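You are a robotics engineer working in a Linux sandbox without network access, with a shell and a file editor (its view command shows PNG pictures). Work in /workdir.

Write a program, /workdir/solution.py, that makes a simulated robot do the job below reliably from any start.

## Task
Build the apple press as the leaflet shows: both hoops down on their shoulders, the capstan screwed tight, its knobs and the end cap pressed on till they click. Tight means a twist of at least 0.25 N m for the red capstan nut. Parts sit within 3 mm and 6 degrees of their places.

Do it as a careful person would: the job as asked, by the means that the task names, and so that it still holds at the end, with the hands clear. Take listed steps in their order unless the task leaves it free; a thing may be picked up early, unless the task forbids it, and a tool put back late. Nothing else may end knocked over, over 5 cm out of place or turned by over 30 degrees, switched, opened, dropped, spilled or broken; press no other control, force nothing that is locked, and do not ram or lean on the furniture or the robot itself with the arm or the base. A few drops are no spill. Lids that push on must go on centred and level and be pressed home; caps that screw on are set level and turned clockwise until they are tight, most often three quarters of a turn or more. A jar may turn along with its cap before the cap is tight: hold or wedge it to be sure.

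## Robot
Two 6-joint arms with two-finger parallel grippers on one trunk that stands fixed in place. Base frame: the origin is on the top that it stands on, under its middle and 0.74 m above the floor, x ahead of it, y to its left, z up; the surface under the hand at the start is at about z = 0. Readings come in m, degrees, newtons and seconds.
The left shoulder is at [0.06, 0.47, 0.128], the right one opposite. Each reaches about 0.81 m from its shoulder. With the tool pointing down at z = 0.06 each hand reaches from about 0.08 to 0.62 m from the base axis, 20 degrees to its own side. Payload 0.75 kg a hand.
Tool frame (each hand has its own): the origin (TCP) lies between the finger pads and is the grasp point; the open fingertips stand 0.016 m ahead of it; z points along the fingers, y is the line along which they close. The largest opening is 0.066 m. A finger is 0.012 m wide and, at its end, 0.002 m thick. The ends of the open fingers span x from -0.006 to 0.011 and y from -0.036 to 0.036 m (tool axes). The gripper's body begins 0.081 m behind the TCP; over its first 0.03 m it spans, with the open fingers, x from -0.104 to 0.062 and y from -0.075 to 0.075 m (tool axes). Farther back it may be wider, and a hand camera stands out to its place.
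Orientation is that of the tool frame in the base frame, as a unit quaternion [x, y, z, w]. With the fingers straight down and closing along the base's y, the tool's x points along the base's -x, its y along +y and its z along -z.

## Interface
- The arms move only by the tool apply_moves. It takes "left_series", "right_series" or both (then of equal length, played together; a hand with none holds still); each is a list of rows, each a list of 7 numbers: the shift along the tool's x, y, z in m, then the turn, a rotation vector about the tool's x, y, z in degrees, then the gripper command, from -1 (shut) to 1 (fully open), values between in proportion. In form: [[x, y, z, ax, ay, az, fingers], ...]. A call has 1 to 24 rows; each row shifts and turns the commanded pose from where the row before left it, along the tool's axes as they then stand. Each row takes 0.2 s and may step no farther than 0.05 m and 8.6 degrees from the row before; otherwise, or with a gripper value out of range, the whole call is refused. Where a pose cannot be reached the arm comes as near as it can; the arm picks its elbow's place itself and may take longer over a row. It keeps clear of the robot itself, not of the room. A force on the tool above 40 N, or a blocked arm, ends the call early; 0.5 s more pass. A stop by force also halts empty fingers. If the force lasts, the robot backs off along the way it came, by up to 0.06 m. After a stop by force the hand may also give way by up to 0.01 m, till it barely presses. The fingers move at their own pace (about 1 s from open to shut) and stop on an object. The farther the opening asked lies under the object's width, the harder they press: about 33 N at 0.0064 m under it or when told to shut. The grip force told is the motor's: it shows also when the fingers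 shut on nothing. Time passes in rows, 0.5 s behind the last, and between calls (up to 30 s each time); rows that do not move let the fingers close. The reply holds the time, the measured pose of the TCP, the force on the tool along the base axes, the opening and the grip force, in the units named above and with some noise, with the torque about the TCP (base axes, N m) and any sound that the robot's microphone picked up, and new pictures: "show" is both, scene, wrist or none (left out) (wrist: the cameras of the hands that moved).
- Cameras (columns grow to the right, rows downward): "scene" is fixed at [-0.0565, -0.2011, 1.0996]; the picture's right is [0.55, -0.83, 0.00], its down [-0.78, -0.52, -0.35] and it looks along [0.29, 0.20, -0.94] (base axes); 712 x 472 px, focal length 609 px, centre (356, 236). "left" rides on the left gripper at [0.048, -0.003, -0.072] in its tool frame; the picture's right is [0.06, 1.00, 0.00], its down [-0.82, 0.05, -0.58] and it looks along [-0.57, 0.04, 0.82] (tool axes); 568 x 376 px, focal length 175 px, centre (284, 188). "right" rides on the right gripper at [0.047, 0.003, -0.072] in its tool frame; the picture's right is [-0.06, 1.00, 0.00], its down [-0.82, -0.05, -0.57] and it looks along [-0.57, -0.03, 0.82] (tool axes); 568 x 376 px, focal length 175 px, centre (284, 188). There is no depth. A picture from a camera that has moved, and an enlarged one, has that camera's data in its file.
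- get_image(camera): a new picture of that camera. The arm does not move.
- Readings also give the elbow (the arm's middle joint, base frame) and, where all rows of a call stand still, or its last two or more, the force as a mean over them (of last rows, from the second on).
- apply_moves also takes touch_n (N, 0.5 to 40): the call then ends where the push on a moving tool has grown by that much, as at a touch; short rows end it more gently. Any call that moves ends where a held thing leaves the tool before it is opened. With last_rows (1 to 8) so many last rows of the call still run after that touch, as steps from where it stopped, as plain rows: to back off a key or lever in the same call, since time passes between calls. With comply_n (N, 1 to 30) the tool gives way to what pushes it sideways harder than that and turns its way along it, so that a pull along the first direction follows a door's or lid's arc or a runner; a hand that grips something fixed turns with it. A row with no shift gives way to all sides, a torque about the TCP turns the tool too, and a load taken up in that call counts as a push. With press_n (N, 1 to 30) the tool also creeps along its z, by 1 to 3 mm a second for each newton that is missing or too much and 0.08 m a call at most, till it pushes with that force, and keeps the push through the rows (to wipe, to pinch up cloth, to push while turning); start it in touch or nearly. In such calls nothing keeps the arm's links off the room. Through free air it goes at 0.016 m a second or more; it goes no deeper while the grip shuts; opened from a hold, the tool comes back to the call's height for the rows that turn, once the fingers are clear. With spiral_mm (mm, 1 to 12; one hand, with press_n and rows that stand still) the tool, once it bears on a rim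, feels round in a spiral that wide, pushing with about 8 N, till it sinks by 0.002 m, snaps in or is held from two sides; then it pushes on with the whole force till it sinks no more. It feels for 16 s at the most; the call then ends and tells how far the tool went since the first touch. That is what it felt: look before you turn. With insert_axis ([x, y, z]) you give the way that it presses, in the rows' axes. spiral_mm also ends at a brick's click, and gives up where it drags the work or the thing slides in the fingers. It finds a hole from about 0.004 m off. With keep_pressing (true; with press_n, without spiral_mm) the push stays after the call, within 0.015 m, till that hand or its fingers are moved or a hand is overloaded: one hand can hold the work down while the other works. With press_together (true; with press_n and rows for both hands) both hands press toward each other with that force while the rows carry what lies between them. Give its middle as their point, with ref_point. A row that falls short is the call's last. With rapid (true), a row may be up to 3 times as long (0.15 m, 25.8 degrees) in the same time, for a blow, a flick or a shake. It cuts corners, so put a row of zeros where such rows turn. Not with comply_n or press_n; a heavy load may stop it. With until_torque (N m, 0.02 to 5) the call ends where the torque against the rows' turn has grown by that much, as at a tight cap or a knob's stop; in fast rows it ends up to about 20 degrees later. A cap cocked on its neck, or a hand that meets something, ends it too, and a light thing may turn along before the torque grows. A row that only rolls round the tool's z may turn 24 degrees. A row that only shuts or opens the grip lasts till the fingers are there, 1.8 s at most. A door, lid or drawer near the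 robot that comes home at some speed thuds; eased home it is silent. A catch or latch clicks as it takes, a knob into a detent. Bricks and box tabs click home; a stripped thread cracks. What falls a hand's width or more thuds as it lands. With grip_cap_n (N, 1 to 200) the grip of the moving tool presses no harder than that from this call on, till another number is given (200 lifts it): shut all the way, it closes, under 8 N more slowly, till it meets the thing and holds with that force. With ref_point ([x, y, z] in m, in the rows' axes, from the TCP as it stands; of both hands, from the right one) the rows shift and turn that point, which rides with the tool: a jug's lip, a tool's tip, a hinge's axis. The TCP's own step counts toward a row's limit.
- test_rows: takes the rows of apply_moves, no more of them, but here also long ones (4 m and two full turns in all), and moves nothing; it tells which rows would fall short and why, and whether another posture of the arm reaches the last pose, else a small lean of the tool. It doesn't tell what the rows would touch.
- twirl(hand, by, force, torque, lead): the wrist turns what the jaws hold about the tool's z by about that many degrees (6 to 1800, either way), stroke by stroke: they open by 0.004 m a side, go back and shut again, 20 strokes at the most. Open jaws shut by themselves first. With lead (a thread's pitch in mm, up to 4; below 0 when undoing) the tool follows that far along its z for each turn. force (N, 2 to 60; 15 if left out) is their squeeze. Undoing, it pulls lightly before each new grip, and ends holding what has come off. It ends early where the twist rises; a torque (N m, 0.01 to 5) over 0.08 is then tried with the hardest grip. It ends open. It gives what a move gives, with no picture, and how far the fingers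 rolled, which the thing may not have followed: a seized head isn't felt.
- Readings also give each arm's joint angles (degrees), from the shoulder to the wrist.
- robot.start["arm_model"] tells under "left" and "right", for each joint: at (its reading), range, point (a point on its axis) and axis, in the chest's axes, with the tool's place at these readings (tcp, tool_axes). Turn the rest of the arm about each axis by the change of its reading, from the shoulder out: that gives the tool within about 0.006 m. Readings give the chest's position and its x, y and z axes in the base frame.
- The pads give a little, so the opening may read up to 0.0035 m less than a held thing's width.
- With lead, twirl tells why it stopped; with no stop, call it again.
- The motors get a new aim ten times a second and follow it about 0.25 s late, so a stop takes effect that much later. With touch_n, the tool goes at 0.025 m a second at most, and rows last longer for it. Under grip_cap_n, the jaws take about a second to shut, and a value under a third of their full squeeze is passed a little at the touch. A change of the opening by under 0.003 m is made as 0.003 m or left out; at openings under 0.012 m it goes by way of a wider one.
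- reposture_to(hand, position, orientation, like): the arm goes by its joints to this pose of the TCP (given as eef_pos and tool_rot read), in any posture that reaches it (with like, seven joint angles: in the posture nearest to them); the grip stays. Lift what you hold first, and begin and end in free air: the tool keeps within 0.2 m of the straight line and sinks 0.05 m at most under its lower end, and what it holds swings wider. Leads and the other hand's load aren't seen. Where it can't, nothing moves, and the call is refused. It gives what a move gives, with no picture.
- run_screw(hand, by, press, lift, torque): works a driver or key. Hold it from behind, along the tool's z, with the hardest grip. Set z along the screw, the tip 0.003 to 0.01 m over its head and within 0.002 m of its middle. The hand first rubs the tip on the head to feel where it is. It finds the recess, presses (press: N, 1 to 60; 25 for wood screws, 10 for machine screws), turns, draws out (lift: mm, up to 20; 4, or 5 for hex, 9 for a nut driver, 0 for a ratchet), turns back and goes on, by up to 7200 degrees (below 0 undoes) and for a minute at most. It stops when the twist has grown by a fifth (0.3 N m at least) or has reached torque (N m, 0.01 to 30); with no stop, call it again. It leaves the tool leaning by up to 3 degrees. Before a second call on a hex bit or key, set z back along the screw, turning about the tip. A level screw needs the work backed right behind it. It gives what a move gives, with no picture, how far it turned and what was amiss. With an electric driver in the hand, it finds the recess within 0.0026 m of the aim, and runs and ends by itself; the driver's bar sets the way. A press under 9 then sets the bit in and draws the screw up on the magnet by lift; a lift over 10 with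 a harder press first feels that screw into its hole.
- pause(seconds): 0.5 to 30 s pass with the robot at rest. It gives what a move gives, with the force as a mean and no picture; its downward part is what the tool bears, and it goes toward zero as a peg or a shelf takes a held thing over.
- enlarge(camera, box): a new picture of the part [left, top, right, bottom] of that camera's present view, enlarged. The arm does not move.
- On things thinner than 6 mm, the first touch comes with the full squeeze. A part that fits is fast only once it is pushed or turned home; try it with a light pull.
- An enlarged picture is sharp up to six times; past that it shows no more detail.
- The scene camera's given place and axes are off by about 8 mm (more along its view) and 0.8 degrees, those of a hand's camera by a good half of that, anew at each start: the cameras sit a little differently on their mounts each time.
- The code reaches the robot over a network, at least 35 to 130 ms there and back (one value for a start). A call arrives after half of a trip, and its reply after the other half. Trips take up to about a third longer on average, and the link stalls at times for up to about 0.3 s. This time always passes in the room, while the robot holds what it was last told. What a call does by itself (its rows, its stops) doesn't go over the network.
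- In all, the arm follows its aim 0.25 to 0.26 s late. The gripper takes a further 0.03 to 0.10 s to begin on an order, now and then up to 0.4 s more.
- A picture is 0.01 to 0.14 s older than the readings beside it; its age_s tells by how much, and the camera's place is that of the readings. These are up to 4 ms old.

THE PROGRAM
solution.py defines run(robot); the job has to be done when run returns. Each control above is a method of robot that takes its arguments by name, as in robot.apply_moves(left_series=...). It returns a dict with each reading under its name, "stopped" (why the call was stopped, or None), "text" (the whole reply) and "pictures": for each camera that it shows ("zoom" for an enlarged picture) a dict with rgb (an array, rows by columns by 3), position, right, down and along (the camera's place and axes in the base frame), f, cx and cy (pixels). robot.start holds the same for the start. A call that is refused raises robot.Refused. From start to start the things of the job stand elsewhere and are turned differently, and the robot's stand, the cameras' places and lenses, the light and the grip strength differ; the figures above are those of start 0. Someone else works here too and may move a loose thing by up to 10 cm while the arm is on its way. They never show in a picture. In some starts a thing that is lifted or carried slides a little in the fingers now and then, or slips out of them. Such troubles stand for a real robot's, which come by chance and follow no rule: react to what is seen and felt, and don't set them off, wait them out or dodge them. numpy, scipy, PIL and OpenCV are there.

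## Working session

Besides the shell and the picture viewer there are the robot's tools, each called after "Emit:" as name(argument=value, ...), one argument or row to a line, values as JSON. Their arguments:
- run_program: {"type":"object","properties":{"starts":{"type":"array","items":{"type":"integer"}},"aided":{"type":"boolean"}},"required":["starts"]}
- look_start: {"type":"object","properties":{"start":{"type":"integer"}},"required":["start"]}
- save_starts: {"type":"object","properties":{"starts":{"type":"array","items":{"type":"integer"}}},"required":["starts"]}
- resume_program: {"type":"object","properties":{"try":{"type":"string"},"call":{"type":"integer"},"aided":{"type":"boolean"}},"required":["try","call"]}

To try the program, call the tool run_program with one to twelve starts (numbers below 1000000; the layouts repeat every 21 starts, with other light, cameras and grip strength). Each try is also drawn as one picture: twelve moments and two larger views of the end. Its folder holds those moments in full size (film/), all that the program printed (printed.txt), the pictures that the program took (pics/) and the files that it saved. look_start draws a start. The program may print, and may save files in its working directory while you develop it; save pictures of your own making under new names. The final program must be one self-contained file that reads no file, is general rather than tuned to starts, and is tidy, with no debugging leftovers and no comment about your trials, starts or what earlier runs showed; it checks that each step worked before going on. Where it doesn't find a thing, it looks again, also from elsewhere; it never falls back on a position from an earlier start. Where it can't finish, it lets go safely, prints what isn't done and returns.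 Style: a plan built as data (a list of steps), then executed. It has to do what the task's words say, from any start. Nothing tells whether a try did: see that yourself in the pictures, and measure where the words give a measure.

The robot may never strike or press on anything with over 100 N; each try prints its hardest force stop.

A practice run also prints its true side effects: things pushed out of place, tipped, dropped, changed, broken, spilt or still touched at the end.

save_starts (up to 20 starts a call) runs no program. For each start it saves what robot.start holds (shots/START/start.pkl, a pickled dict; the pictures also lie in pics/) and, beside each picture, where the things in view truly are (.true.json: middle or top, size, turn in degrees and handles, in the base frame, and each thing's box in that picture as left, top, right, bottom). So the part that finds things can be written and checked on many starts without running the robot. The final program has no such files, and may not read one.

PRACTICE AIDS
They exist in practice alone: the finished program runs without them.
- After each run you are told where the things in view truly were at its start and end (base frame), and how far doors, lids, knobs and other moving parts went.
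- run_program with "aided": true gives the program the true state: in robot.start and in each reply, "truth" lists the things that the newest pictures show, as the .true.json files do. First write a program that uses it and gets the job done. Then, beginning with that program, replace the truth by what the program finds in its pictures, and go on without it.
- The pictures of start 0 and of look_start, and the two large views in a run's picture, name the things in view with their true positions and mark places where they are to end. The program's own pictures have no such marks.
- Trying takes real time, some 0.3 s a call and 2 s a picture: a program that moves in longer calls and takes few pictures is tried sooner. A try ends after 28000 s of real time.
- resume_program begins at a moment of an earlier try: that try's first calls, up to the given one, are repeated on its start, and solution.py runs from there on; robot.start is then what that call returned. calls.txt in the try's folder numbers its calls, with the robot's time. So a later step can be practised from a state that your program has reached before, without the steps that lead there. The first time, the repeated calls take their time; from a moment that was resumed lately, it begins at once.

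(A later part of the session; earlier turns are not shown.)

```bash
cd /workdir && cat src/60_cell.py
```

```text
# ---------------------------------------------------------------- knowing where things are

PAN_VIEWS = ((0, 0.22, 0.24, 0), (35, 0.2, 0.2, 70), (35, 0.09, 0.25, 140), (0, 0.06, 0.24, -30), (-40, 0.1, 0.25, -140),
             (-35, 0.2, 0.21, -70), (0, 0.3, 0.19, 30), (10, 0.12, 0.3, 0))     # bearing, distance, height, spin
ERROR_SPREADS = np.r_[[0.05] * 6, [0.005] * 3, [0.008] * 3, [0.004] * 3, [0.015] * 12]
NUDGE_SPREADS = [0.003] * 3 + [0.012] * 3
SEAT_SPREADS = [0.0012, 0.0012, 0.003, 0.04, 0.04, 0.1]
MARKS = (SILVER_HOOP, BLOCK, WASHER, CAPSTAN)
GRIP_SPREADS = np.array([0.002, 0.0006, 0.002, 0.02, 0.06, 0.02])


def facing(point, place, spin):
    """The tool's pose at a place from which the hand's camera sees the point just above the fingers."""
    way = unit(point - place)
    return shift(*place) @ turn(np.arctan2(way[1], way[0]) * Z) @ turn(np.arccos(way[2]) * Y) @ turn(spin * Z) @ turn(0.2 * Y)


def turned_to(picture, thing):
    """The camera's pose, turned so that the thing's silhouette covers most of its colour."""
    small = picture.shrunk(min(1, 600 / picture.size[0]))
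    image, corner = stamp(small, thing.kind.mesh, inv(small.pose) @ thing.pose)
    slack = np.full(2, int(0.12 * small.f))
    values = window(tints(small)[thing.kind.tint] - np.float32(0.4), corner - slack, image.shape[::-1] + 2 * slack)
    place = cv2.minMaxLoc(cv2.matchTemplate(values, image.astype(np.float32), cv2.TM_CCORR))[3]
    was = small.project(thing.middle)
    return picture.pose @ turn_onto(*(unit(np.r_[pixel - small.centre, small.f]) for pixel in (was + place - slack, was)))


def whitened(covariance, error):
    return np.linalg.solve(np.linalg.cholesky(covariance), error)


class Cell:
    """The robot, and what it knows of the things on its bench."""

    def __init__(self, robot):
        self.robot = robot
        self.arms = [Arm(robot, 'left'), Arm(robot, 'right')]
        self.bench = Thing(STAND, np.eye(4))
        self.fixed, self.built, self.loose = [self.bench], [], []
        self.pan = None
        self.askew = np.eye(4)      # from the scene camera's given pose to its true one

    def things(self):
        return self.fixed + [self.pan] * bool(self.pan) + self.built + self.loose

    def missing(self, least=SURE):
        """The kinds of the parts whose places aren't known that surely, one entry for each part."""
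        known = [thing.kind for thing in self.built + self.loose if thing.rating > least]
        known += [arm.load.kind for arm in self.arms if arm.load]
        return [kind for kind in LOOSE for _ in range(kind.count - known.count(kind))]

    def displace(self, thing, move):
        for moved in [thing] + self.built * (thing is self.pan):
            moved.pose = move @ moved.pose

    # moving

    def travel(self, arm, joints, alone=True):
        """Takes an arm to these joint angles; unless both are needed, the other one gets out of the way first."""
        other = self.arms[self.arms[0] is arm]
        if alone:
            self.park(other)
        if arm.adrift:
            arm.anchor()
        middles, radii = arm_spheres(other, other.joints, other.opening, other.load)
        shell = middles[0, :, None] + radii[:, None, None] * unit(np.array(list(itertools.product((-1, 0, 1), repeat=3))))
        height = PARTS_TOP if self.pan else LEAFLET_TOP
        stopped = arm.follow(Space(self.things(), [shell.reshape(-1, 3)]).route(arm, joints, height))
        if stopped:
            raise Trouble(f'the {arm.side} arm was stopped on its way: {stopped}')

    def park(self, arm):
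        if not arm.parked:
            self.travel(arm, PARKED, alone=False)

    # pictures

    def overhead(self):
        """The scene camera's view, put together from enlarged pictures."""
        whole = self.robot.get_image(camera='scene')['pictures']['scene']['rgb']
        high, wide = whole.shape[0] // 4, whole.shape[1] // 4
        tiles, rows = [], []
        for top in range(0, 4 * high, high):
            rows.append([])
            for left in range(0, 4 * wide, wide):
                tiles.append(self.robot.enlarge(camera='scene', box=[left, top, left + wide, top + high])['pictures']['zoom'])
                ratios = (whole[top:top + high, left:left + wide] + 1.0) / (cv2.resize(tiles[-1]['rgb'], (wide, high)) + 1.0)
                rows[-1].append(np.minimum(tiles[-1]['rgb'] * np.median(ratios, axis=(0, 1)), 255).astype(np.uint8))
        picture = Picture(dict(tiles[0], rgb=np.vstack([np.hstack(row) for row in rows])))
        picture.pose = picture.told @ self.askew
        return picture

    def shoot(self, arm, points=None, margin=8):
        """A picture of the hand's camera, enlarged to these points or else to the view ahead of the fingers."""
        lens = arm.lens
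        if points is None:
            middle, half = lens.size * [0.5, 0], lens.size * 0.36
        else:
            pixels = np.clip(lens.pixels(carry(inv(arm.camera()), points)), 0, lens.size)
            middle = (pixels.min(0) + pixels.max(0)) / 2
            half = lens.size / 2 * np.clip(((np.ptp(pixels, axis=0) + 2 * margin) / lens.size).max(), 1 / 6, 1)
        middle = np.clip(middle, half, lens.size - half)
        picture = Picture(self.robot.enlarge(camera=arm.side, box=np.r_[middle - half, middle + half].tolist())['pictures']['zoom'])
        picture.pose, picture.doubt = arm.camera(), 0.003
        hand = inv(picture.pose) @ arm.tool()
        picture.covers = [(finger_mesh(arm.opening + 0.002 * bool(arm.load)), hand)]
        if arm.load:
            picture.covers.append((arm.load.kind.mesh, hand @ arm.load.pose))
        return picture

    def blockers(self, picture, middle, but=None):
        back = inv(picture.pose)
        return [(thing.kind.mesh, back @ thing.pose) for thing in self.things() if thing is not but
                and thing.kind is not STAND and np.linalg.norm(thing.middle - middle) < 0.12 + thing.kind.mesh.radius]

    def sight(self, arm, picture, thing, slack=0.006, but=None):
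        """Corrects the arm's pose and the thing's place by a picture of the hand's camera; gives the match's score.

        The upper parts of the press count as marks of the pan, of which they hide much.
        """
        tool, middle = arm.tool(), thing.middle
        marks = [thing] + [part for part in self.built if thing is self.pan and part is not but and part.kind in MARKS]
        targets = [(picture, mark.kind.mesh, picture.covers + self.blockers(picture, middle, mark)) for mark in marks]

        def moves(x):
            return tool @ twist(x[:6]) @ inv(tool), about(middle, flat(*x[6:]))

        def poses_of(x):
            nudge, move = moves(x)
            return [inv(nudge @ picture.pose) @ move @ mark.pose for mark in marks]

        score, best = 0.0, None
        for wide in (slack, 0.012, 0.025):
            if score < CLEAR:
                prior = NUDGE_SPREADS + [wide / 2, wide / 2, 5 * wide if thing.kind.turns < 24 else 1e-4]
                found = fit(targets, poses_of, prior, narrowing(max(picture.span(wide, marks[-1].points), 6)))
                if max(found.score, found.scores[0]) > max(score + 0.04, DOUBTFUL):
                    score, best = max(found.score, found.scores[0]), found
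        if best:
            nudge, move = moves(best.x)
            arm.nudge, picture.pose = nudge @ arm.nudge, nudge @ picture.pose
            self.displace(thing, move)
        return score

    def examine(self, arm, thing, guesses=()):
        """A built part as the hand's camera shows it: close to its pose or, if that fits clearly better, to a guess."""
        guesses = [np.eye(4), *guesses]
        picture = self.shoot(arm, np.vstack([self.pan.points, *(carry(thing.pose @ guess, thing.kind.mesh.points) for guess in guesses)]), 4)
        self.sight(arm, picture, self.pan, 0.004, thing)
        back, reaches = inv(picture.pose), narrowing(picture.span(0.006, thing.points))
        targets = [(picture, thing.kind.mesh, picture.covers + self.blockers(picture, thing.middle, thing))]
        seen = []
        for guess in guesses:
            found = fit(targets, lambda x: [back @ thing.pose @ guess @ twist(x)], SEAT_SPREADS, reaches)
            seen.append(Thing(thing.kind, thing.pose @ guess @ twist(found.x), found.score))
        return max(seen, key=lambda option: option.rating + 0.06 * (option is seen[0]))

    def gauge(self, arm, picture, slacks=(1.0, 3.0)):
        """Measures how the part lies in the hand; a wider slack counts only if it fits clearly better. Gives the score."""
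        load, (fingers, hand) = arm.load, picture.covers[0]
        middle = carry(arm.tool() @ load.pose, load.kind.mesh.middle)
        scale, found = picture.f / np.linalg.norm(middle - picture.pose[:3, 3]), None
        for slack in slacks:
            wider = fit([(picture, load.kind.mesh, [(fingers, hand)] + self.blockers(picture, middle))],
                        lambda x: [hand @ about(PAD, twist(x)) @ load.pose], slack * GRIP_SPREADS,
                        np.geomspace(max(slack * 0.005 * scale, 3), 3, 3))
            if found is None or wider.score > found.score + 0.09:
                found = wider
        if found.score > DOUBTFUL:
            load.pose = about(PAD, twist(found.x)) @ load.pose
            picture.covers[1] = load.kind.mesh, hand @ load.pose
        return found.score

    # the start

    def find_fixed(self, picture):
        search = Search(picture, self.things())
        for kind, least in ((LEAFLET, 0.17), (PAN, DOUBTFUL), (RACK, DOUBTFUL)):
            if not any(thing.kind is kind for thing in self.things()):
                for thing in search.find([kind], least)[:1]:
                    if kind is PAN:
                        self.pan = thing
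                    else:
                        self.fixed.append(thing)

    def find_fingers(self, arm):
        """Where the camera sits on the hand, as the fingertips show it."""
        targets = []
        for opening in (0.03, WIDEST):
            arm.grip(opening)
            arm.send([arm.aim] * 2)
            picture = self.shoot(arm, carry(arm.tool(), [[0, 0.04, 0.018], [0, -0.04, 0.018], [-0.01, 0, -0.01]]))
            targets.append((picture, finger_mesh(arm.opening, False), []))
        found = fit(targets, lambda x: [inv(twist(x) @ arm.mount)] * 2, ERROR_SPREADS[6:12], (60, 30, 12, 5))
        arm.errors[6:12] = found.x
        return found

    def view_pan(self, arm):
        """Looks at the pan from many postures; gives the joints, the pan's pose to the camera and its covariance."""
        views, middle = [], self.pan.pose[:3, 3]
        toward, space = unit((middle - arm.shoulder) * [1, 1, 0]), Space(self.things(), floor=PARTS_TOP)
        for bearing, distance, height, spin in PAN_VIEWS:
            place = middle - distance * carry(turn(arm.sign * bearing * DEG * Z), toward) + height * Z
            joints = arm.joints_for(facing(middle + 0.04 * Z, place, arm.sign * spin * DEG))
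            if space.gaps(arm, joints, WIDEST)[0] > 0.025:
                self.travel(arm, joints)
                picture = self.shoot(arm, self.pan.points, 22)
                seen = inv(turned_to(picture, self.pan)) @ self.pan.pose
                found = fit([(picture, PAN.mesh, picture.covers)], lambda x: [seen @ twist(x)], [0.01] * 3 + [0.05] * 3, (24, 12, 6, 3))
                if found.score > SURE:
                    views.append((arm.joints, seen @ twist(found.x), found.covariance + np.diag([0.2 * MM] * 3 + [0.08 * DEG] * 3) ** 2))
        return views

    def calibrate(self):
        """Finds the arms' errors and the pan's place together; tells whether the views agree."""
        mounts = [self.find_fingers(arm) for arm in self.arms]
        views = [self.view_pan(arm) for arm in self.arms]
        self.park(self.arms[1])

        def residuals(x):
            back, parts = inv(self.pan.pose @ flat(*x[-3:])), []
            for arm, errors, mount, seen in zip(self.arms, x[:-3].reshape(2, -1), mounts, views):
                cameras = arm.camera(np.array([view[0] for view in seen]), errors)
                parts += [whitened(covariance, six_of(back @ camera @ pose)) for camera, (_, pose, covariance) in zip(cameras, seen)]
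                parts += [whitened(mount.covariance, errors[6:12] - mount.x), errors / ERROR_SPREADS]
            return np.concatenate([*parts, x[-3:] / [0.02, 0.02, 0.1]])

        if min(map(len, views)) < 4:
            return False
        result = least_squares(residuals, np.r_[self.arms[0].errors, self.arms[1].errors, 0, 0, 0], loss='soft_l1', x_scale=0.01, max_nfev=40)
        if np.percentile(np.abs(result.fun), 90) > 4:
            return False
        self.pan.pose = self.pan.pose @ flat(*result.x[-3:])
        for arm, errors in zip(self.arms, result.x[:-3].reshape(2, -1)):
            arm.errors = errors
        return True

    def begin(self):
        """Clears the view, finds the pan and calibrates arms and cameras on it."""
        for arm in self.arms:
            self.park(arm)
        for _ in range(3):
            self.pan, self.fixed = None, self.fixed[:1]
            self.find_fixed(self.overhead())
            if self.pan and self.calibrate():
                break
        else:
            raise Trouble('the pan was not found')
        picture = self.overhead()
        start = turned_to(picture, self.pan)
        found = fit([(picture, PAN.mesh, [])], lambda x: [inv(about(self.pan.middle, twist(x)) @ start) @ self.pan.pose],
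                    [0.008] * 3 + [0.014] * 3, (16, 8, 4))
        picture.pose = about(self.pan.middle, twist(found.x)) @ start
        self.askew, self.fixed = inv(picture.told) @ picture.pose, self.fixed[:1]
        self.find_fixed(picture)
        self.take_stock(picture)

    # the loose parts

    def review(self, picture, reach=np.inf):
        """Brings the loose things within reach of the camera up to date with a picture, and adds those that were missing."""
        def distance(thing):
            return np.linalg.norm(thing.middle - picture.pose[:3, 3])

        search, close = Search(picture, [thing for thing in self.things() if thing not in self.loose]), reach < np.inf
        for thing in sorted(self.loose, key=distance):
            share = search.shows(thing)
            if distance(thing) < reach and share > 0.5:
                seen = search.confirm(thing)
                if seen.rating > DOUBTFUL:
                    thing.pose, thing.rating = seen.pose, max(seen.rating, thing.rating) + 0.08 * close
                elif share > 0.8 and (close or search.shows(thing, 'bench') > 0.5):
                    self.loose.remove(thing)
                    continue
                elif share > 0.8:
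                    thing.rating = min(thing.rating, SURE)
            search.accept(thing)
        self.loose += search.find(self.missing())
        for kind in LOOSE:
            rivals = sorted((thing for thing in self.loose if thing.kind is kind), key=lambda thing: -thing.rating)
            used = [thing.kind for thing in self.built + [arm.load for arm in self.arms if arm.load]].count(kind)
            for thing in rivals[kind.count - used:]:
                self.loose.remove(thing)

    def look_at(self, point):
        """Turns the camera of the nearer free hand that can do it to a place; gives its arm, if there is one."""
        space = Space(self.things(), floor=PARTS_TOP)
        for arm in sorted(self.arms, key=lambda arm: np.linalg.norm(arm.shoulder - point)):
            toward = unit((point - arm.shoulder) * [1, 1, 0])
            for back, height in ((0.02, 0.19), (0.08, 0.19), (0.15, 0.2), (0.05, 0.25), (-0.05, 0.22), (0.22, 0.22)):
                joints = arm.joints_for(facing(point, point - back * toward + height * Z, 0) @ turn(0.15 * Y))
                if not arm.load and space.gaps(arm, joints, WIDEST)[0] > 0.025:
                    arm.fingers, arm.nudge = WIDEST, np.eye(4)
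                    self.travel(arm, joints)
                    return arm
        return None

    def inspect(self, point):
        arm = self.look_at(point)
        if arm:
            self.review(self.shoot(arm), 0.4)

    def take_stock(self, picture=None):
        """Finds the loose parts from above; the hands look for those that are hidden or unclear there."""
        if picture is None:
            for arm in self.arms:
                self.park(arm)
            picture = self.overhead()
        self.review(picture)
        spots = np.array([(x, y, 0) for x in np.arange(0.04, 0.6, 0.17) for y in np.arange(-0.42, 0.45, 0.21)])
        for thing in [thing for thing in self.loose if thing.rating <= SURE]:
            if thing in self.loose and thing.rating <= SURE:
                self.inspect(thing.middle * [1, 1, 0])
        racks = [thing.pose[:3, 3] for thing in self.fixed if thing.kind is RACK and STAVE in self.missing(0)]
        bench = cv2.blur(cv2.dilate(tints(picture.shrunk(0.1))['bench'].astype(np.float32), disc(4)), (25, 25))
        pixels = picture.project(spots)
        clear = picture.sample(bench, 0.1 * pixels[None])[0] * picture.inside(pixels, 100)
        for point in racks + list(spots[np.argsort(clear - 0.3 * (spots[:, 1] > 0) + 0.3 * spots[:, 0])]):
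            if self.missing(0):
                self.inspect(point)
```

```bash
cd /workdir && cat src/70_hands.py src/72_push.py
```

```text
# ---------------------------------------------------------------- taking and putting down

DOWN = -Z
STAVES_TOP = SOLE * MM + STAVE.height


def creep(arm, pose, **options):
    """Goes slowly to a pose unless it meets something hard; gives the distance that is left."""
    arm.move(pose, 0.005, touch_n=20, **options)
    return np.linalg.norm(arm.miss(pose))


def settle(arm, pose, tolerance=0.0012, point=PAD, tries=4):
    """Goes to a pose in free air, and again as long as the arm comes to rest too far from it."""
    for _ in range(tries):
        if np.linalg.norm(arm.miss(pose, point)) > tolerance and arm.move(pose):
            raise Trouble('the hand met something')


def close_on(arm, thing, grasp):
    """Takes the open fingers from where they look at a thing to its grasp, and shuts them."""
    pose = thing.pose @ grasp.pose
    settle(arm, pose @ shift(z=-0.6 * HOVER), 0.0025, tries=2)
    for _ in range(3):
        if not 0.0018 < creep(arm, pose) < 0.007:
            break
    if arm.miss(pose) @ pose[:3, 2] > 0.004 or np.linalg.norm(arm.miss(pose)) > 0.006:
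        raise Trouble(f'the fingers did not get round the {thing.kind.name}')
    arm.grip(0)
    if not -0.005 < arm.opening - grasp.width < 0.003:
        arm.grip(grasp.width + APPROACH)
        raise Trouble(f'the fingers missed the {thing.kind.name}')


def draw_back(arm, way=None):
    """Draws the hand back along its fingers or else this way, and towards the shoulder if the arm is too short otherwise."""
    tool = arm.tool()
    way, home = -tool[:3, 2] if way is None else way, unit((arm.shoulder - tool[:3, 3]) * [1, 1, 0])
    for back, inward in ((HOVER, 0), (0.8 * HOVER, 0), (0.8 * HOVER, 0.005), (0.6 * HOVER, 0.007), (0.4 * HOVER, 0.007)):
        pose = shift(*back * way + inward * home) @ tool
        if arm.allows(arm.joints_for(pose)):
            arm.move(pose, 0.009)
            return


def let_go(arm, wider=RELEASE):
    arm.grip(arm.opening + wider + 0.001)
    arm.load = None
    draw_back(arm)


def take(cell, arm, thing, grasp):
    """Grasps a loose thing and lifts it; tells whether it was still where the grasp was planned for."""
    planned = thing.pose
    arm.fingers, arm.nudge = min(grasp.width + APPROACH, WIDEST), np.eye(4)
    cell.travel(arm, arm.joints_for(planned @ grasp.pose @ shift(z=-HOVER)))
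    for _ in range(2):
        cell.review(cell.shoot(arm), 0.3)
        if thing not in cell.loose or np.linalg.norm(thing.pose[:3, 3] - planned[:3, 3]) > 0.02:
            return False
        if cell.sight(arm, cell.shoot(arm, thing.points, 12), thing) > DOUBTFUL:
            break
    else:
        cell.loose.remove(thing)
        return False
    if thing.kind.turns == 24 and thing.upright:
        thing.pose = frame(planned[:3, :3], thing.pose[:3, 3])
    close_on(arm, thing, grasp)
    held = inv(arm.tool()) @ thing.pose
    held[1, 3] -= (held @ grasp.pose)[1, 3]
    cell.loose.remove(thing)
    arm.load = Thing(thing.kind, held)
    if arm.move(shift(z=LIFT) @ arm.tool(), 0.007):
        raise Trouble(f'the {thing.kind.name} did not come up')
    return True


def held(arm):
    """The grasp as it turned out."""
    return Grasp(inv(arm.load.pose), arm.opening + 0.001)


def plan_pick(cell, kind, seat):
    """The journey to the seat and its first grasp; standing parts come first, and a tight squeeze last."""
    if not any(thing.kind is kind for thing in cell.loose):
        cell.take_stock()
    parts = [thing for thing in cell.loose if thing.kind is kind]
    standing = [thing for thing in parts if thing.upright]
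    for some, brush in ((standing, 0), (parts * (parts != standing), 0), (parts, 0.003), (parts, 0.007)):
        if some:
            journey = Journey(Ways(cell.things(), brush), cell.arms, some, seat)
            pick = journey.first_pick()
            if pick.cost < np.inf:
                return journey, pick
    raise Trouble(f'no {kind.name} was found that a hand can bring')


def fetch(cell, kind, seat):
    """Takes whichever part of this kind has the easiest way to the seat, anew if need be; gives the arm that holds it."""
    for _ in range(7):
        journey, pick = plan_pick(cell, kind, seat)
        (arm, grasp), pick.thing.pose = pick.hold, pick.pose
        if take(cell, arm, pick.thing, grasp):
            cell.gauge(arm, cell.shoot(arm, load_points(arm), 12), (1.5, 4))
            journey.ways = Ways(cell.things())
            cost = journey.ways.put(arm, seat, kind, held(arm)).cost + grasp.penalty
            stop = journey.stop(arm, held(arm), cell.bench) if cost > RELAY + journey.direct.min() else Choice()
            if cost < stop.cost + RELAY:
                return arm
            if stop.seat is None:
                raise Trouble(f'the {kind.name} lies badly in the hand')
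            Placing(cell, arm, stop.seat).set_down()
    raise Trouble(f'the {kind.name} was never where it had been seen')


def put_aside(cell, arm):
    """Stands the held part on the roomiest spot of the bench that the hand can bring it to."""
    ways, kind = Ways(cell.things()), arm.load.kind
    stops, costs = bench_stops(cell.things(), kind)

    def finish(index):
        seat = Seat(cell.bench, stops[index] @ kind.twins, 0, clear=0.02)
        return Choice(costs[index] + ways.put(arm, seat, kind, held(arm)).cost, seat=seat)

    choice = cheapest(costs + bench_strains(arm, kind, held(arm), stops), finish)
    if choice.seat is None:
        raise Trouble(f'there is no place to put the {kind.name} down')
    Placing(cell, arm, choice.seat).set_down()


def load_points(arm):
    return carry(arm.tool() @ arm.load.pose, arm.load.kind.mesh.points)


class Placing:
    """Takes the part that a hand holds to its seat."""

    def __init__(self, cell, arm, seat):
        self.cell, self.arm, self.seat, self.kind = cell, arm, seat, arm.load.kind
        self.choice = Ways(cell.things()).put(arm, seat, self.kind, held(arm))
        if self.choice.pose is None:
            raise Trouble(f'the {self.kind.name} lies badly in the hand')
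        self.foot = self.kind.mesh.middle * [1, 1, 0]

    @property
    def place(self):
        return self.seat.base.pose @ self.choice.pose

    @property
    def point(self):
        """The middle of the part's foot in the tool's frame."""
        return carry(self.arm.load.pose, self.foot)

    def tool_at(self, height, x=0.0, y=0.0):
        return self.place @ shift(x, y, height) @ inv(self.arm.load.pose)

    def offset(self):
        """Where the part's foot is, seen from its place."""
        return carry(inv(self.place) @ self.arm.tool(), self.point) - self.foot

    def look(self, slack, grip_slacks):
        """Measures the held part and the base that it goes on in one picture."""
        cell, arm, base = self.cell, self.arm, self.seat.base
        picture = cell.shoot(arm, np.vstack([load_points(arm), base.points]), 4)
        if cell.gauge(arm, picture, grip_slacks) < DOUBTFUL / 2:
            raise Trouble(f'the {self.kind.name} does not show in the hand')
        if cell.sight(arm, picture, base, slack) < DOUBTFUL:
            raise Trouble(f'the {base.kind.name} does not show where it was')

    def line_up(self, height, tolerance, x=0.0, y=0.0):
        """Brings the foot to this height over its place."""
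        arm, goal = self.arm, self.tool_at(height, x, y)
        for attempt in range(4):
            off = arm.miss(goal, self.point)
            if attempt == 0 or abs(off[2]) > 0.0012 + tolerance or np.hypot(*off[:2]) > 0.004:
                if arm.move(goal, 0.008):
                    raise Trouble(f'the {self.kind.name} met something on its way')
            elif np.hypot(*off[:2]) > tolerance:
                arm.inch(self.point, off)

    def present(self):
        """Brings the part by way of its door to just above the seat's mouth."""
        x, y, z = self.choice.door
        self.arm.nudge = np.eye(4)
        self.cell.travel(self.arm, self.arm.joints_for(self.tool_at(self.seat.entry + z, x, y)))
        self.look(0.006, (0.5, 2))
        if any(self.choice.door):
            self.line_up(self.seat.entry + z, 0.004, x, y)
        self.line_up(self.seat.entry, 0.002)

    def feel_in(self, depth=0.0055):
        """Sets the part lightly on the mouth and, unless it goes in at once, feels round; tells whether it is in."""
        arm, mouth = self.arm, self.seat.mouth
        self.line_up(mouth + 0.0035, 0.0006)
        arm.move(shift(*arm.miss(self.tool_at(mouth - 0.0025), self.point) * [0.3, 0.3, 1]) @ arm.tool(), 0.003, free=False)
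        if self.offset()[2] > mouth - 0.004:
            shares = np.linspace(0, 1, 23)[1:]
            spiral = 0.003 * np.minimum(1.3 * shares, 8 * (1 - shares)) * np.exp(17j * shares)
            heights = mouth - 0.002 - (depth - 0.002) * shares
            arm.follow(arm.joints_for(np.array([self.tool_at(h, s.real, s.imag) for h, s in zip(heights, spiral)])), free=False)
        return self.offset()[2] < mouth - depth / 2

    def enter(self):
        for attempt in range(6):
            if attempt % 2 == 0:
                self.present()
            self.look(0.003, (0.1, 1.5))
            if self.feel_in():
                return
            self.arm.move(shift(z=self.seat.entry - self.offset()[2]) @ self.arm.tool(), 0.005)
        raise Trouble(f'the {self.kind.name} did not go in')

    def insert(self):
        """Puts the part in, and lowers it as far as the hand has room."""
        self.enter()
        if self.offset()[2] > self.choice.drop + 0.003:
            creep(self.arm, self.tool_at(self.choice.drop + 0.001), free=False)

    def drape(self):
        """Lowers a hoop round the staves, step by step, till it has passed the last ledge above its shoulders."""
        self.present()
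        for height, tolerance in ((STAVES_TOP + 0.007 - self.place[2, 3], 0.0015), (self.seat.drop + 0.012, 0.0008)):
            self.look(0.003, (0.3, 1.5))
            self.line_up(height, tolerance)
        self.look(0.003, (0.3, 1.5))
        self.arm.move(self.tool_at(self.seat.drop), 0.002, free=False)

    def set_down(self):
        """Stands the part on the bench."""
        cell, arm = self.cell, self.arm
        arm.nudge = np.eye(4)
        cell.travel(arm, arm.joints_for(shift(z=self.seat.entry) @ self.tool_at(0)))
        cell.gauge(arm, cell.shoot(arm, load_points(arm), 12))
        settle(arm, shift(z=0.008) @ self.tool_at(0), 0.002, tries=2)
        creep(arm, shift(z=-0.003) @ self.tool_at(0), free=False)
        off = carry(arm.tool() @ arm.load.pose, self.foot) - carry(self.place, self.foot)
        let_go(arm)
        cell.loose.append(Thing(self.kind, shift(*off[:2]) @ self.place))


# ---------------------------------------------------------------- pushing home

TIP = np.array([3.3, 0, 14.7]) * MM     # the fingers' ends in the tool's frame


def station(cell, options, costs, opening, but=None):
    """Takes the hand that is best for it to just behind one of the options, which are pairs of an arm and a pose."""
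    space = Space([thing for thing in cell.things() if thing is not but])

    def finish(index):
        arm, pose = options[index]
        gaps = space.gaps(arm, arm.joints_for(backed(pose, np.linspace(0.002, HOVER, 5))), opening)
        return Choice(costs[index] + 0.2 * cramp(gaps.min(), 0.001) + 0.6 * arm.parked, hold=options[index])

    choice = cheapest(costs, finish)
    if choice.hold is None:
        raise Trouble('no hand can get at the press')
    arm, pose = choice.hold
    arm.fingers = opening
    cell.travel(arm, arm.joints_for(pose @ shift(z=-HOVER)))
    return arm, pose


def push(cell, part, spot, opening, most):
    """Pushes down on a spot of a built part with the fingers' ends, harder and harder till it clicks or gives way."""
    options, costs = [], []
    for arm, spin, lean in itertools.product(cell.arms, np.arange(0, 360, 30) * DEG, np.arange(-40, 41, 10) * DEG):
        corner = TIP + np.clip(lean / (20 * DEG), -1, 1) * 0.004 * X
        options.append((arm, shift(*carry(part.pose, spot)) @ turn(spin * Z) @ turn((np.pi - lean) * Y) @ shift(*-corner)))
        costs.append(strain(arm, backed(options[-1][1], (0, HOVER))).max() + 4 * lean ** 2)
    arm, pose = station(cell, options, costs, opening, part)
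    pose = shift(*-carry(part.pose, spot)) @ pose
    seen = cell.examine(arm, part)
    pose = shift(*carry((seen if seen.rating > DOUBTFUL else part).pose, spot)) @ pose
    settle(arm, shift(z=0.006) @ pose, 0.001)
    clicks = arm.clicks
    creep(arm, shift(z=-0.003) @ pose, free=False)
    for force in np.arange(min(8, most), most + 1, 3):
        if arm.clicks == clicks and np.linalg.norm(arm.force) < 33 and np.linalg.norm(arm.miss(pose)) < 0.009:
            arm.lean(TIP, force * DOWN)
    arm.lean(TIP, 0 * DOWN, rows=2)
    draw_back(arm)


def see(cell, part, guesses):
    """A built part as a hand's camera shows it, from above if it is unclear from where the hand stands."""
    near = [arm for arm in cell.arms if np.linalg.norm(arm.tool()[:3, 3] - part.middle) < 0.18]
    seen = cell.examine(near[0], part, guesses) if near else Thing(part.kind, part.pose, 0)
    arm = cell.look_at(part.middle) if seen.rating < DOUBTFUL else None
    return max(seen, cell.examine(arm, part, guesses), key=lambda option: option.rating) if arm else seen


def slide_home(cell, part):
    """Checks that a part has gone down to its place."""
    seen = see(cell, part, [shift(z=height) for height in np.arange(0.006, 0.05, 0.006)])
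    if seen.rating < DOUBTFUL or np.linalg.norm(seen.middle - part.middle) > 0.004:
        print('unclear', part.kind.name, seen.rating, seen.middle - part.middle)


def click_home(cell, part):
    """Presses a knob or the cap on till the microphone tells that it is home."""
    fastened = sum(thing.kind in (KNOB, CAP) for thing in cell.built)
    for _ in range(3):
        if sum(arm.clicks for arm in cell.arms) >= fastened:
            return
        slide_home(cell, part)
        push(cell, part, part.kind.height * Z, 0.006, 32)
    raise Trouble(f'the {part.kind.name} did not click')
```

```bash
cd /workdir && cat src/75_screw.py src/80_plan.py; cat x/dev.py; cat build.py; cat off.py
```

```text
# ---------------------------------------------------------------- the capstan

STROKE = np.arange(0, 331, 7.5) * DEG
PITCH, HUB, NUT_TIGHT = 0.002, 0.031, 0.137
SPINS = [turn(angle * DEG * Z) for angle in range(-84, 96, 12) if angle]
HUB_GRASPS = grasps((0, 0, 13), HUB / MM, (0, 180, -20, 20, 160, 200), np.arange(-40, 41, 10) * DEG)


def round_spindle(cell, tool, angle, sink=0.0):
    """The tool's pose after a clockwise turn with the nut."""
    return about(cell.pan.pose[:3, 3], flat(0, 0, -angle, -sink - PITCH * angle / (2 * np.pi))) @ tool


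def span(cell, arm, tool):
    """How far an arm can turn the nut from this pose."""
    easy = strain(arm, np.array([round_spindle(cell, tool, angle) for angle in STROKE])) < 4
    return STROKE[max(np.append(easy, False).argmin() - 1, 0)]


def measure_nut(cell, nut, seen):
    """Takes over how high the nut stands and how it is turned."""
    if seen.rating < DOUBTFUL:
        raise Trouble('the capstan does not show on the spindle')
    nut.pose = cell.pan.pose @ flat(0, 0, yaw_of(inv(cell.pan.pose) @ seen.pose), max(seen.pose[2, 3], NUT_TIGHT))


def grip_hub(cell, nut):
    """Takes the nut's hub with the hand that gets the longest stroke."""
    holds = list(itertools.product(cell.arms, HUB_GRASPS))
    options = [(arm, nut.pose @ grasp.pose) for arm, grasp in holds]
    costs = [6 + 0.7 * grasp.penalty - span(cell, arm, nut.pose @ grasp.pose) for arm, grasp in holds]
    arm, pose = station(cell, options, costs, HUB + APPROACH)
    grasp = Grasp(inv(nut.pose) @ pose, HUB)
    measure_nut(cell, nut, cell.examine(arm, nut))
    close_on(arm, nut, grasp)
    return arm


def wind(cell, arm, nut):
    """Turns the gripped nut as far as the arm goes, gently where it is nearly down; tells whether it is tight."""
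    start = arm.tool()
    whole = span(cell, arm, start)
    free = np.clip((nut.pose[2, 3] - NUT_TIGHT - 0.0012) / PITCH * 2 * np.pi, 0, whole)
    angles = np.r_[np.arange(0, free, 7.5 * DEG), np.arange(free, whole + 1e-6, 3.5 * DEG)][1:]
    poses = [round_spindle(cell, start, angle, min(0.003, 0.008 * angle)) for angle in angles]
    tight = bool(poses and arm.follow(arm.joints_for(np.array(poses)), free=False, until_torque=0.35)) and tighten(cell, arm)
    nut.pose = round_spindle(cell, nut.pose, (0.1 - yaw_of(arm.tool() @ inv(start))) % (2 * np.pi) - 0.1)
    return tight


def tighten(cell, arm):
    """Turns on in small steps till the twist stays well over what is asked; tells whether it got there.

    Where the nut sticks, the hand eases off and tries again, since the whole press would turn under more twist.
    """
    start, angle, twists = arm.tool(), 0.0, [0.0]
    while min(twists[-6:]) < 0.58 and sum(twist > 1.25 for twist in twists) < 5:
        angle += (1.5 if twists[-1] < 1.25 else -3) * DEG
        joints = arm.joints_for(round_spindle(cell, start, angle, 0.002))
        if len(twists) > 100 or not arm.allows(joints, -2 * DEG) or arm.follow([joints] * 3, free=False):
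            return False
        twists.append(arm.torque[2])
    return True


def screw_down(cell, nut):
    """Screws the nut down stroke by stroke, and tightens it."""
    tight = False
    for _ in range(30):
        measure_nut(cell, nut, see(cell, nut, SPINS))
        if tight:
            break
        arm = grip_hub(cell, nut)
        tight = wind(cell, arm, nut)
        let_go(arm, APPROACH)
    if not tight or nut.pose[2, 3] > NUT_TIGHT + 0.004:
        raise Trouble('the capstan did not get tight on the washer')


# ---------------------------------------------------------------- the job

POCKETS = np.array([turn(k * 45 * DEG * Z) @ shift(BASKET * MM, 0, SOLE * MM) for k in range(8)])
PINS = [shift(0.0521 * side, 0, 0.0159) for side in (1, -1)]


def pocket(pan, pose):
    return Seat(pan, pose[None], (RIM - SOLE) * MM, 0.008, doors=((0, 0, 0), (0.035, 0, 0.005), (0, 0, 0.085)))


def hardest_pocket(cell, kind):
    """The empty pocket that would be hardest to get at once all the others are filled."""
    staves = [Thing(STAVE, cell.pan.pose @ pose) for pose in POCKETS]
    filled = [thing for thing in cell.built if thing.kind is STAVE]
    ways, costs = Ways([thing for thing in cell.things() if thing not in filled] + staves), {}
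    waiting = [thing.middle for thing in cell.loose if thing.kind is STAVE] or [cell.pan.middle]
    far = {arm: np.mean(np.linalg.norm(waiting - arm.shoulder, axis=1) > 0.6) for arm in cell.arms}
    for k, stave in enumerate(staves):
        if all(np.linalg.norm(stave.middle - thing.middle) > 0.02 for thing in filled):
            costs[k] = np.inf
            for arm, grasp in sorted(itertools.product(cell.arms, STAVE.grasps), key=lambda pair: pair[1].penalty):
                extra = grasp.penalty + RELAY * far[arm]
                costs[k] = min(costs[k], extra + ways.put(arm, pocket(cell.pan, POCKETS[k]), STAVE, grasp, costs[k] - extra, stave).cost)
    return pocket(cell.pan, POCKETS[max(costs, key=costs.get)])


def on_axis(height, drop=0, clear=10):
    """A seat round the spindle, in mm: how high it is, how far the part may slide to it, and the room to line it up."""
    def seat(cell, kind):
        staves = tuple(thing for thing in cell.built if thing.kind is STAVE and kind in (BLACK_HOOP, SILVER_HOOP))
        poses = np.array([flat(0, 0, yaw, height * MM) for yaw in np.arange(0, 360, 15) * DEG])
        return Seat(cell.pan, poses, (SPINDLE_TOP - height) * MM, drop * MM, clear * MM, yielding=staves)
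    return seat


def free_pin(cell, kind):
    nut = next(thing for thing in cell.built if thing.kind is CAPSTAN)
    knobs = [thing.pose[:3, 3] for thing in cell.built if thing.kind is KNOB]
    pins = [pin for pin in PINS if all(np.linalg.norm((nut.pose @ pin)[:3, 3] - knob) > 0.03 for knob in knobs)]
    return Seat(nut, np.concatenate([pin @ kind.twins for pin in pins]), 0.0161)


@dataclass
class Step:
    title: str
    kind: Kind
    seat: Callable          # picks the seat for the part
    put: Callable           # brings the held part into it
    finish: Callable        # gets the part home, and checks that it is


PLAN = [
    Step('drain plate', DRAIN, on_axis(SOLE, 90), Placing.insert, slide_home),
    *(Step(f'stave {number}', STAVE, hardest_pocket, Placing.insert, slide_home) for number in range(1, 9)),
    Step('black hoop', BLACK_HOOP, on_axis(58, 35, 18), Placing.drape, slide_home),
    Step('silver hoop', SILVER_HOOP, on_axis(100, 10.5, 18), Placing.drape, slide_home),
    Step('press plate', PRESS_PLATE, on_axis(44, 80), Placing.insert, slide_home),
    Step('lower block', BLOCK, on_axis(72, 60), Placing.insert, slide_home),
    Step('upper block', BLOCK, on_axis(100, 30), Placing.insert, slide_home),
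    Step('washer', WASHER, on_axis(128, 30), Placing.insert, slide_home),
    Step('capstan', CAPSTAN, on_axis(147), Placing.insert, screw_down),
    Step('first knob', KNOB, free_pin, Placing.insert, click_home),
    Step('second knob', KNOB, free_pin, Placing.insert, click_home),
    Step('end cap', CAP, on_axis(160), Placing.insert, click_home),
]
FAULTS = (Trouble, ValueError, cv2.error)       # a picture or a fit that makes no sense raises one of the last two


def clear_hands(cell):
    """Gets both hands out of whatever they are in, and empty to their places at the sides."""
    for arm in cell.arms:
        if not arm.parked:
            if not arm.load and arm.fingers == 0:
                arm.grip(arm.opening + RELEASE)
            if Space(cell.things()).room(arm, arm.joints[None], arm.opening, arm.load)[0][0] < 0.015:
                draw_back(arm, Z if arm.load else None)
        if arm.load:
            put_aside(cell, arm)
    for arm in cell.arms:
        cell.park(arm)


def perform(cell, step):
    """Carries out a step; after a mishap it looks at everything afresh and goes on from what it finds."""
    part = None
    for attempt in range(7):
        try:
            if attempt:
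                clear_hands(cell)
                cell.take_stock()
            if part not in cell.built:
                seat = step.seat(cell, step.kind)
                placing = Placing(cell, fetch(cell, step.kind, seat), seat)
                step.put(placing)
                part = Thing(step.kind, placing.place)
                cell.built.append(part)
                let_go(placing.arm)
            step.finish(cell, part)
            return
        except (*FAULTS, cell.robot.Refused) as fault:
            print(f'{step.title}: {fault}')
    raise Trouble(f'gave up at the {step.title}')


def run(robot):
    cell, steps = Cell(robot), list(PLAN)
    try:
        cell.begin()
        while steps:
            perform(cell, steps[0])
            steps.pop(0)
    except (*FAULTS, robot.Refused) as fault:
        print(fault)
    for _ in range(3):
        with contextlib.suppress(*FAULTS, robot.Refused):
            clear_hands(cell)
    print('Not done: ' + ', '.join(step.title for step in steps) + '.' if steps else 'The press is built.')


# ======================= development harness (not part of the final program)
import os, pickle, time, traceback, base64
np.set_printoptions(precision=2, suppress=True, linewidth=220)
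KINDS = {k.name: k for k in LOOSE + [PAN, LEAFLET, RACK, STAND]}
STATE = None
class Spy:
    def __init__(s, robot, calls=0):
        s.r, s.start, s.Refused, s.n, s.t = robot, robot.start, robot.Refused, calls, robot.start['time']
        global SPY; SPY = s; os.makedirs('dbg', exist_ok=True)
    def __getattr__(s, name):
        def call(**k):
            r = getattr(s.r, name)(**k); s.n += 1; s.t = r.get('time', s.t); s.last = r
            if name not in ('enlarge', 'get_image'):
                hs = [h for h in ('left', 'right') if h + '_series' in k] or [k.get('hand', 'left')]; h = hs[0]
                o = {a: (np.round(b, 3).tolist() if isinstance(b, (list, float)) else b) for a, b in k.items() if 'series' not in a}
                extra = [l for l in r['text'].split('\n') if not l.startswith(('left_', 'right_', 'time', 'chest', 'left joints', 'right joints'))]
                log(f"  {name[:5]} {'+'.join(x[0] for x in hs)} n={len(k.get(h + '_series', []))} {o or ''} p={np.array(r[h + '_eef_pos']) * 1000} F={np.array(r.get(h + '_mean force', r[h + '_ft_force']))} T={np.array(r[h + '_ft_torque'])} o={r[h + '_opening'] * 1000:.1f} {' '.join(extra)[:300]}")
            return r
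        return call
def log(*a):
    with open('log.txt', 'a') as f: print(f'{SPY.n} {SPY.t:.0f}s', *a, file=f)
def overlay(name, pic, items, note=''):
    k = min(1, 1100 / pic.size[0]); im = cv2.resize(pic.rgb, None, fx=k, fy=k, interpolation=cv2.INTER_AREA)
    for mesh, pose, bl in items:
        o = Outline(pic, mesh, pose, bl, 3, most=400); m = o.match(np.zeros(len(o.pixels)), 1.2)[2]
        for p, v in zip(o.pixels, m):
            u, w = np.round((p + .5) * k - .5).astype(int); im[w, u] = (0, 255, 0) if v > .3 else (0, 120, 255)
    cv2.putText(im, f'{SPY.n} {name} {note}', (4, 14), 0, .5, (255, 255, 0), 1, 16)
    cv2.imwrite(f'dbg/{SPY.n:04d}_{name}.jpg', im[..., ::-1], [1, 93])
def fmt(pose): s = six_of(pose); return f'{s[:3] / MM}{s[3:] / DEG}'
_sight, _gauge, _review = Cell.sight, Cell.gauge, Cell.review
def sight_(s, arm, pic, thing, *a, **k):
    t0, p0 = arm.tool(), thing.pose; r = _sight(s, arm, pic, thing, *a, **k)
    log(f'sight {thing.kind.name} {r:.2f} tool moved {(arm.tool() - t0)[:3, 3] / MM} {rotvec(arm.tool() @ inv(t0)) / DEG} thing {(thing.pose - p0)[:2, 3] / MM} {wrap(yaw_of(thing.pose) - yaw_of(p0)) / DEG:.1f}')
    items = [(thing.kind.mesh, inv(pic.pose) @ thing.pose, pic.covers + s.blockers(pic, thing.middle, thing))]
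    if arm.load: items.append((*pic.covers[1], pic.covers[:1]))
    overlay('sight', pic, items, f'{r:.2f}'); return r
def gauge_(s, arm, pic, *a, **k):
    p0 = arm.load.pose; r = _gauge(s, arm, pic, *a, **k)
    log(f'gauge {arm.load.kind.name} {r:.2f} {fmt(shift(*-PAD) @ arm.load.pose @ inv(p0) @ shift(*PAD))}')
    overlay('gauge', pic, [(*pic.covers[1], pic.covers[:1])], f'{r:.2f}'); return r
def review_(s, pic, *a, **k):
    was = {t: t.pose for t in s.loose}; _review(s, pic, *a, **k)
    log('review: lost', [(t.kind.name, (t.middle * 1000).round().tolist()) for t in was if t not in s.loose], 'new', [(t.kind.name, round(float(t.rating), 2), (t.middle * 1000).round().tolist()) for t in s.loose if t not in was],
        'moved', np.array([np.linalg.norm((t.pose - was[t])[:3, 3]) / MM for t in was if t.pose is not was[t]]).round(), 'missing', [k.name for k in s.missing()])
    overlay('review', pic, [(t.kind.mesh, inv(pic.pose) @ t.pose, pic.covers) for t in s.things() if t.kind is not STAND and pic.inside(pic.project(t.middle)) and carry(inv(pic.pose), t.middle)[2] > .06])
Cell.sight, Cell.gauge, Cell.review = sight_, gauge_, review_
_examine = Cell.examine
def examine_(s, arm, thing, *a, **k):
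    r = _examine(s, arm, thing, *a, **k)
    log(f'examine {thing.kind.name} {r.rating:.2f} moved {fmt(inv(thing.pose) @ r.pose)} at {fmt(inv(s.pan.pose) @ r.pose)}')
    pic = s.last_shot; overlay('examine', pic, [(thing.kind.mesh, inv(pic.pose) @ r.pose, pic.covers + s.blockers(pic, thing.middle, thing))], f'{r.rating:.2f}'); return r
_shoot = Cell.shoot
def shoot_(s, *a, **k):
    s.last_shot = _shoot(s, *a, **k); return s.last_shot
Cell.examine, Cell.shoot = examine_, shoot_
_send = Arm.send
def send_(s, *a, **k):
    r = _send(s, *a, **k)
    if True:
        P = s.nominal(s.joints + 1e-5 * np.eye(7, 6)); J = np.array([np.r_[(p - P[6])[:3, 3], rotvec(p @ inv(P[6]))] for p in P[:6]]) / 1e-5
        with open('kp.txt', 'a') as f: print(SPY.n, int(s.side == 'right') + 2 * s.adrift, *s.joints, *(s.aim - s.joints), *(J @ np.r_[s.force, s.torque]), file=f)
    return r
Arm.send = send_
_follow = Arm.follow
def follow_(s, path, *a, **k):
    r = _follow(s, path, *a, **k); log(f'    miss {(s.tool(path[-1]) - s.tool())[:3, 3] / MM} q {(path[-1] - s.joints) / DEG} at {(s.joints / DEG).round()}'); return r
Arm.follow = follow_
def pack(v):
    if isinstance(v, Lag): return {'lag': dict(vars(v))}
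    if isinstance(v, Thing): return ('thing', v.kind.name, v.pose, v.rating)
    return [pack(u) for u in v] if isinstance(v, list) else v
def unpack(v):
    if isinstance(v, dict) and 'lag' in v: l = Lag(); vars(l).update(v['lag']); return l
    if isinstance(v, tuple) and len(v) == 4 and isinstance(v[0], str) and v[0] == 'thing': return Thing(KINDS[v[1]], v[2], v[3])
    return [unpack(u) for u in v] if isinstance(v, list) else v
def save(cell, tag):
    st = dict(n=SPY.n, tag=tag, cell={k: pack(v) for k, v in vars(cell).items() if k not in ('robot', 'arms', 'last_shot')},
              arms=[{k: pack(v) for k, v in vars(a).items() if k not in ('robot', 'lens', 'reply')} for a in cell.arms],
              pics={a.side: dict(f=a.lens.f, cx=a.lens.centre[0] + .5, cy=a.lens.centre[1] + .5, size=a.lens.size) for a in cell.arms})
    pickle.dump(st, open(f'state_{SPY.n:04d}.pkl', 'wb')); log('=====', tag)
def restore(robot, st):
    cell = Cell.__new__(Cell); cell.robot = robot; vars(cell).update({k: unpack(v) for k, v in st['cell'].items()}); cell.arms = []; cell.bench = cell.fixed[0]
    for d in st['arms']:
        a = Arm.__new__(Arm); vars(a).update({k: unpack(v) for k, v in d.items()}); a.robot = robot; p = st['pics'][a.side]
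        a.lens = Picture(dict(p, rgb=np.zeros((*p['size'][::-1], 3), np.uint8), right=X, down=Y, along=Z, position=0 * X)); cell.arms.append(a)
    return cell
def opening(robot):
    """The cell, fresh or restored."""
    if STATE:
        st = pickle.loads(base64.b64decode(STATE)); cell = restore(Spy(robot, st['n']), st)
        for a in cell.arms: a.read(robot.start)
        return cell
    cell = Cell(Spy(robot)); cell.begin(); log('errors', *[f'{a.errors[:6] / DEG} {a.errors[6:9] / MM} {a.errors[12:15] / MM} {a.errors[15:] / DEG} lag {(a.lag.sizes.T / DEG).round(2).tolist()}' for a in cell.arms])
    save(cell, 'begun'); return cell
def snap(cell, name='snap', size=0.13, z=0.08):
    pic = Picture(cell.robot.get_image(camera='scene')['pictures']['scene']); pic.pose = pic.told @ cell.askew
    c = pic.project(cell.pan.pose[:3, 3] + z * Z); h = np.array([1.5, 1]) * size * pic.f / 1.05
    r = cell.robot.enlarge(camera='scene', box=np.clip(np.r_[c - h, c + h], 0, np.r_[pic.size, pic.size]).tolist())
    cv2.imwrite(f'dbg/{SPY.n:04d}_{name}.jpg', r['pictures']['zoom']['rgb'][..., ::-1], [1, 93])
    if 'truth' in r: log('truth', [(t['name'][:9], np.round(carry(inv(cell.pan.pose), t['centre']) * 1000).tolist(), t['tilt']) for t in r['truth'] if np.linalg.norm((t['centre'] - cell.pan.pose[:3, 3])[:2]) < .1 and ('stave' not in t['name'] or abs(t['centre'][2] - .075) > .001) and 'pan' not in t['name']])
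_print = print
def print(*a, **k):
    if 'file' in k: return _print(*a, **k)
    import sys
    log('PRINT', *a)
    if sys.exc_info()[0] not in (None, Trouble): log(traceback.format_exc())
    _print(SPY.n, *a)
for _n in ('line_up', 'feel_in', 'insert', 'drape'):
    def _w(f, n):
        def g(s, *a, **k):
            r = f(s, *a, **k); log(n, r, s.offset() / MM, 'tilt', rotvec(inv(s.place) @ s.arm.tool() @ s.arm.load.pose) / DEG, 'drop', s.choice.drop, s.choice.door); return r
        return g
    setattr(Placing, _n, _w(getattr(Placing, _n), _n))
for _s in PLAN: _s.put = getattr(Placing, _s.put.__name__)
_take = take
def take(cell, arm, thing, grasp):
    log('TAKE', arm.side, thing.kind.name, fmt(thing.pose), 'tool z', (thing.pose @ grasp.pose)[:3, 2], 'w', grasp.width); return _take(cell, arm, thing, grasp)
_clear = clear_hands
def clear_hands(cell):
    save(cell, 'clearing'); _clear(cell); snap(cell)
def experiment(cell):
    try:
        for step in PLAN[len(cell.built):]:
            perform(cell, step); save(cell, step.title + ' done')
        print('BUILT')
    finally:
        clear_hands(cell)
def run(robot):
    try:
        experiment(opening(robot))
    except Exception as e:
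        log(traceback.format_exc()); print('EXC', repr(e)[:200])
    log('cpu', time.process_time())
import sys,glob,base64
# python3 build.py [NN] [extra.py ...] [state.pkl] : src modules (+ extras) -> solution.py
A=sys.argv[1:]; upto=[a for a in A if a.isdigit()]
mods=[f for f in sorted(glob.glob('/workdir/src/[0-9]*.py')) if not upto or int(f.split('/')[-1][:2])<=int(upto[0])]
s=''.join(open(f).read() for f in mods+[a for a in A if a.endswith('.py')])
for a in A:
    if a.endswith('.pkl'): s+='\nSTATE=%r\n'%base64.b64encode(open(a,'rb').read())
open('/workdir/solution.py','w').write(s); compile(s,'solution.py','exec')
from cal import *
import json
exec(open('/workdir/x/dev.py').read().split('_sight, _gauge')[0].split('class Spy')[0])
_d=open('/workdir/x/dev.py').read(); exec(_d[_d.index('def pack'):_d.index('def opening')])
def state(run,n=None):
    fs=sorted(glob.glob(f'/workdir/runs/{run}/state_*.pkl')); f=[x for x in fs if n is None or int(x[-8:-4])<=n][-1]
    cell=restore(None,pickle.load(open(f,'rb'))); return cell
def picture(run,n,cell=None,side=None,opening=None):
    calls=[int(l.split()[0]) for l in open(f'/workdir/runs/{run}/calls.txt') if 'enlarge' in l or 'get_image' in l]
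    fs=sorted((x for x in glob.glob(f'/workdir/runs/{run}/pics/*.png') if '/000_' not in x),key=lambda x:int(x.split('/')[-1].split('_')[0]))
    f=fs[calls.index(n)-len(calls)]; d=json.load(open(f[:-4]+'.json')); d['rgb']=cv2.imread(f)[...,::-1].copy()
    p=Picture(d)
    if side:
        arm=cell.arms[side=='right']; arm.joints=arm.solve(p.told@inv(arm.mount)); arm.nudge=np.eye(4); p.pose=arm.camera(); hand=inv(p.pose)@arm.tool()
        p.covers=[(finger_mesh(opening or arm.opening),hand)]
        if arm.load: p.covers.append((arm.load.kind.mesh,hand@arm.load.pose))
    return p
def overhead(run,n,cell):
    """n: call of the last tile"""
    ps=[picture(run,k) for k in range(n-15,n+1)]; whole=picture(run,n-16).rgb; h,w=whole.shape[0]//4,whole.shape[1]//4; rows=[]
    for i in range(4):
        rows.append(np.hstack([np.minimum(ps[4*i+j].rgb*np.median((whole[i*h:i*h+h,j*w:j*w+w]+1.)/(cv2.resize(ps[4*i+j].rgb,(w,h))+1.),axis=(0,1)),255).astype(np.uint8) for j in range(4)]))
    t=ps[0].told; p=Picture(dict(rgb=np.vstack(rows),f=ps[0].f,cx=ps[0].centre[0]+.5,cy=ps[0].centre[1]+.5,right=t[:3,0],down=t[:3,1],along=t[:3,2],position=t[:3,3])); p.pose=p.told@cell.askew; return p
def tintmap(p):
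    t=tints(p); im=np.zeros_like(p.rgb)
    for k,c in dict(bench=(0,90,0),red=(255,0,0),wood=(255,160,60),brass=(255,255,0),black=(60,60,160),pale=(255,255,255)).items(): im[t[k]]=c
    return im
```

```bash
cd /workdir && grep -h -o "out of reach[^|]\{0,200\}" runs/032_start*/log.txt | sed 's/[0-9.]\+/N/g' | cut -c1-200 | sort | uniq -c | sort -rn | head; echo; cat runs/032_start*/log.txt | grep -v "miss\|review\|sight\|gauge\|examine\|line_up\|feel_in\|insert\|TAKE\|drape\|=====" | grep -o " o=[-0-9.]* .*" | sed 's/ o=[-0-9.]* //; s/[0-9.]\+/N/g' | cut -c1-200 | sort | uniq -c | sort -rn | head -30
```

```text
      2 out of reach, approached as far as the arm can: row N (row N: the arm is stretched; short by N m and N degrees)
      2 out of reach, approached as far as the arm can: row N (row N: joint N at its end (N is at the shoulder); short by N m and N degrees)
      1 out of reach

   5913 
     16 heard: snap
      6 stopped in row N (left hand): the torque grew by the amount asked; the commanded pose is now the measured one
      2 stopped in row N (right hand): the force on the tool changed by as much as was asked; the commanded pose now lies on the row's line, as far along as the tool got
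      2 stopped in row N (left hand): the held thing left the tool; the commanded pose is now the measured one
      2 right hand out of reach, approached as far as the arm can: row N (row N: the arm is stretched; short by N m and N degrees)
      2 right hand out of reach, approached as far as the arm can: row N (row N: joint N at its end (N is at the shoulder); short by N m and N degrees)
      1 stopped in row N (right hand): the torque grew by the amount asked; the commanded pose is now the measured one
      1 stopped in row N (right hand): the held thing left the tool; the commanded pose is now the measured one
      1 stopped in row N (left hand): the force on the tool changed by as much as was asked; the commanded pose now lies on the row's line, as far along as the tool got
      1 heard: thud
```

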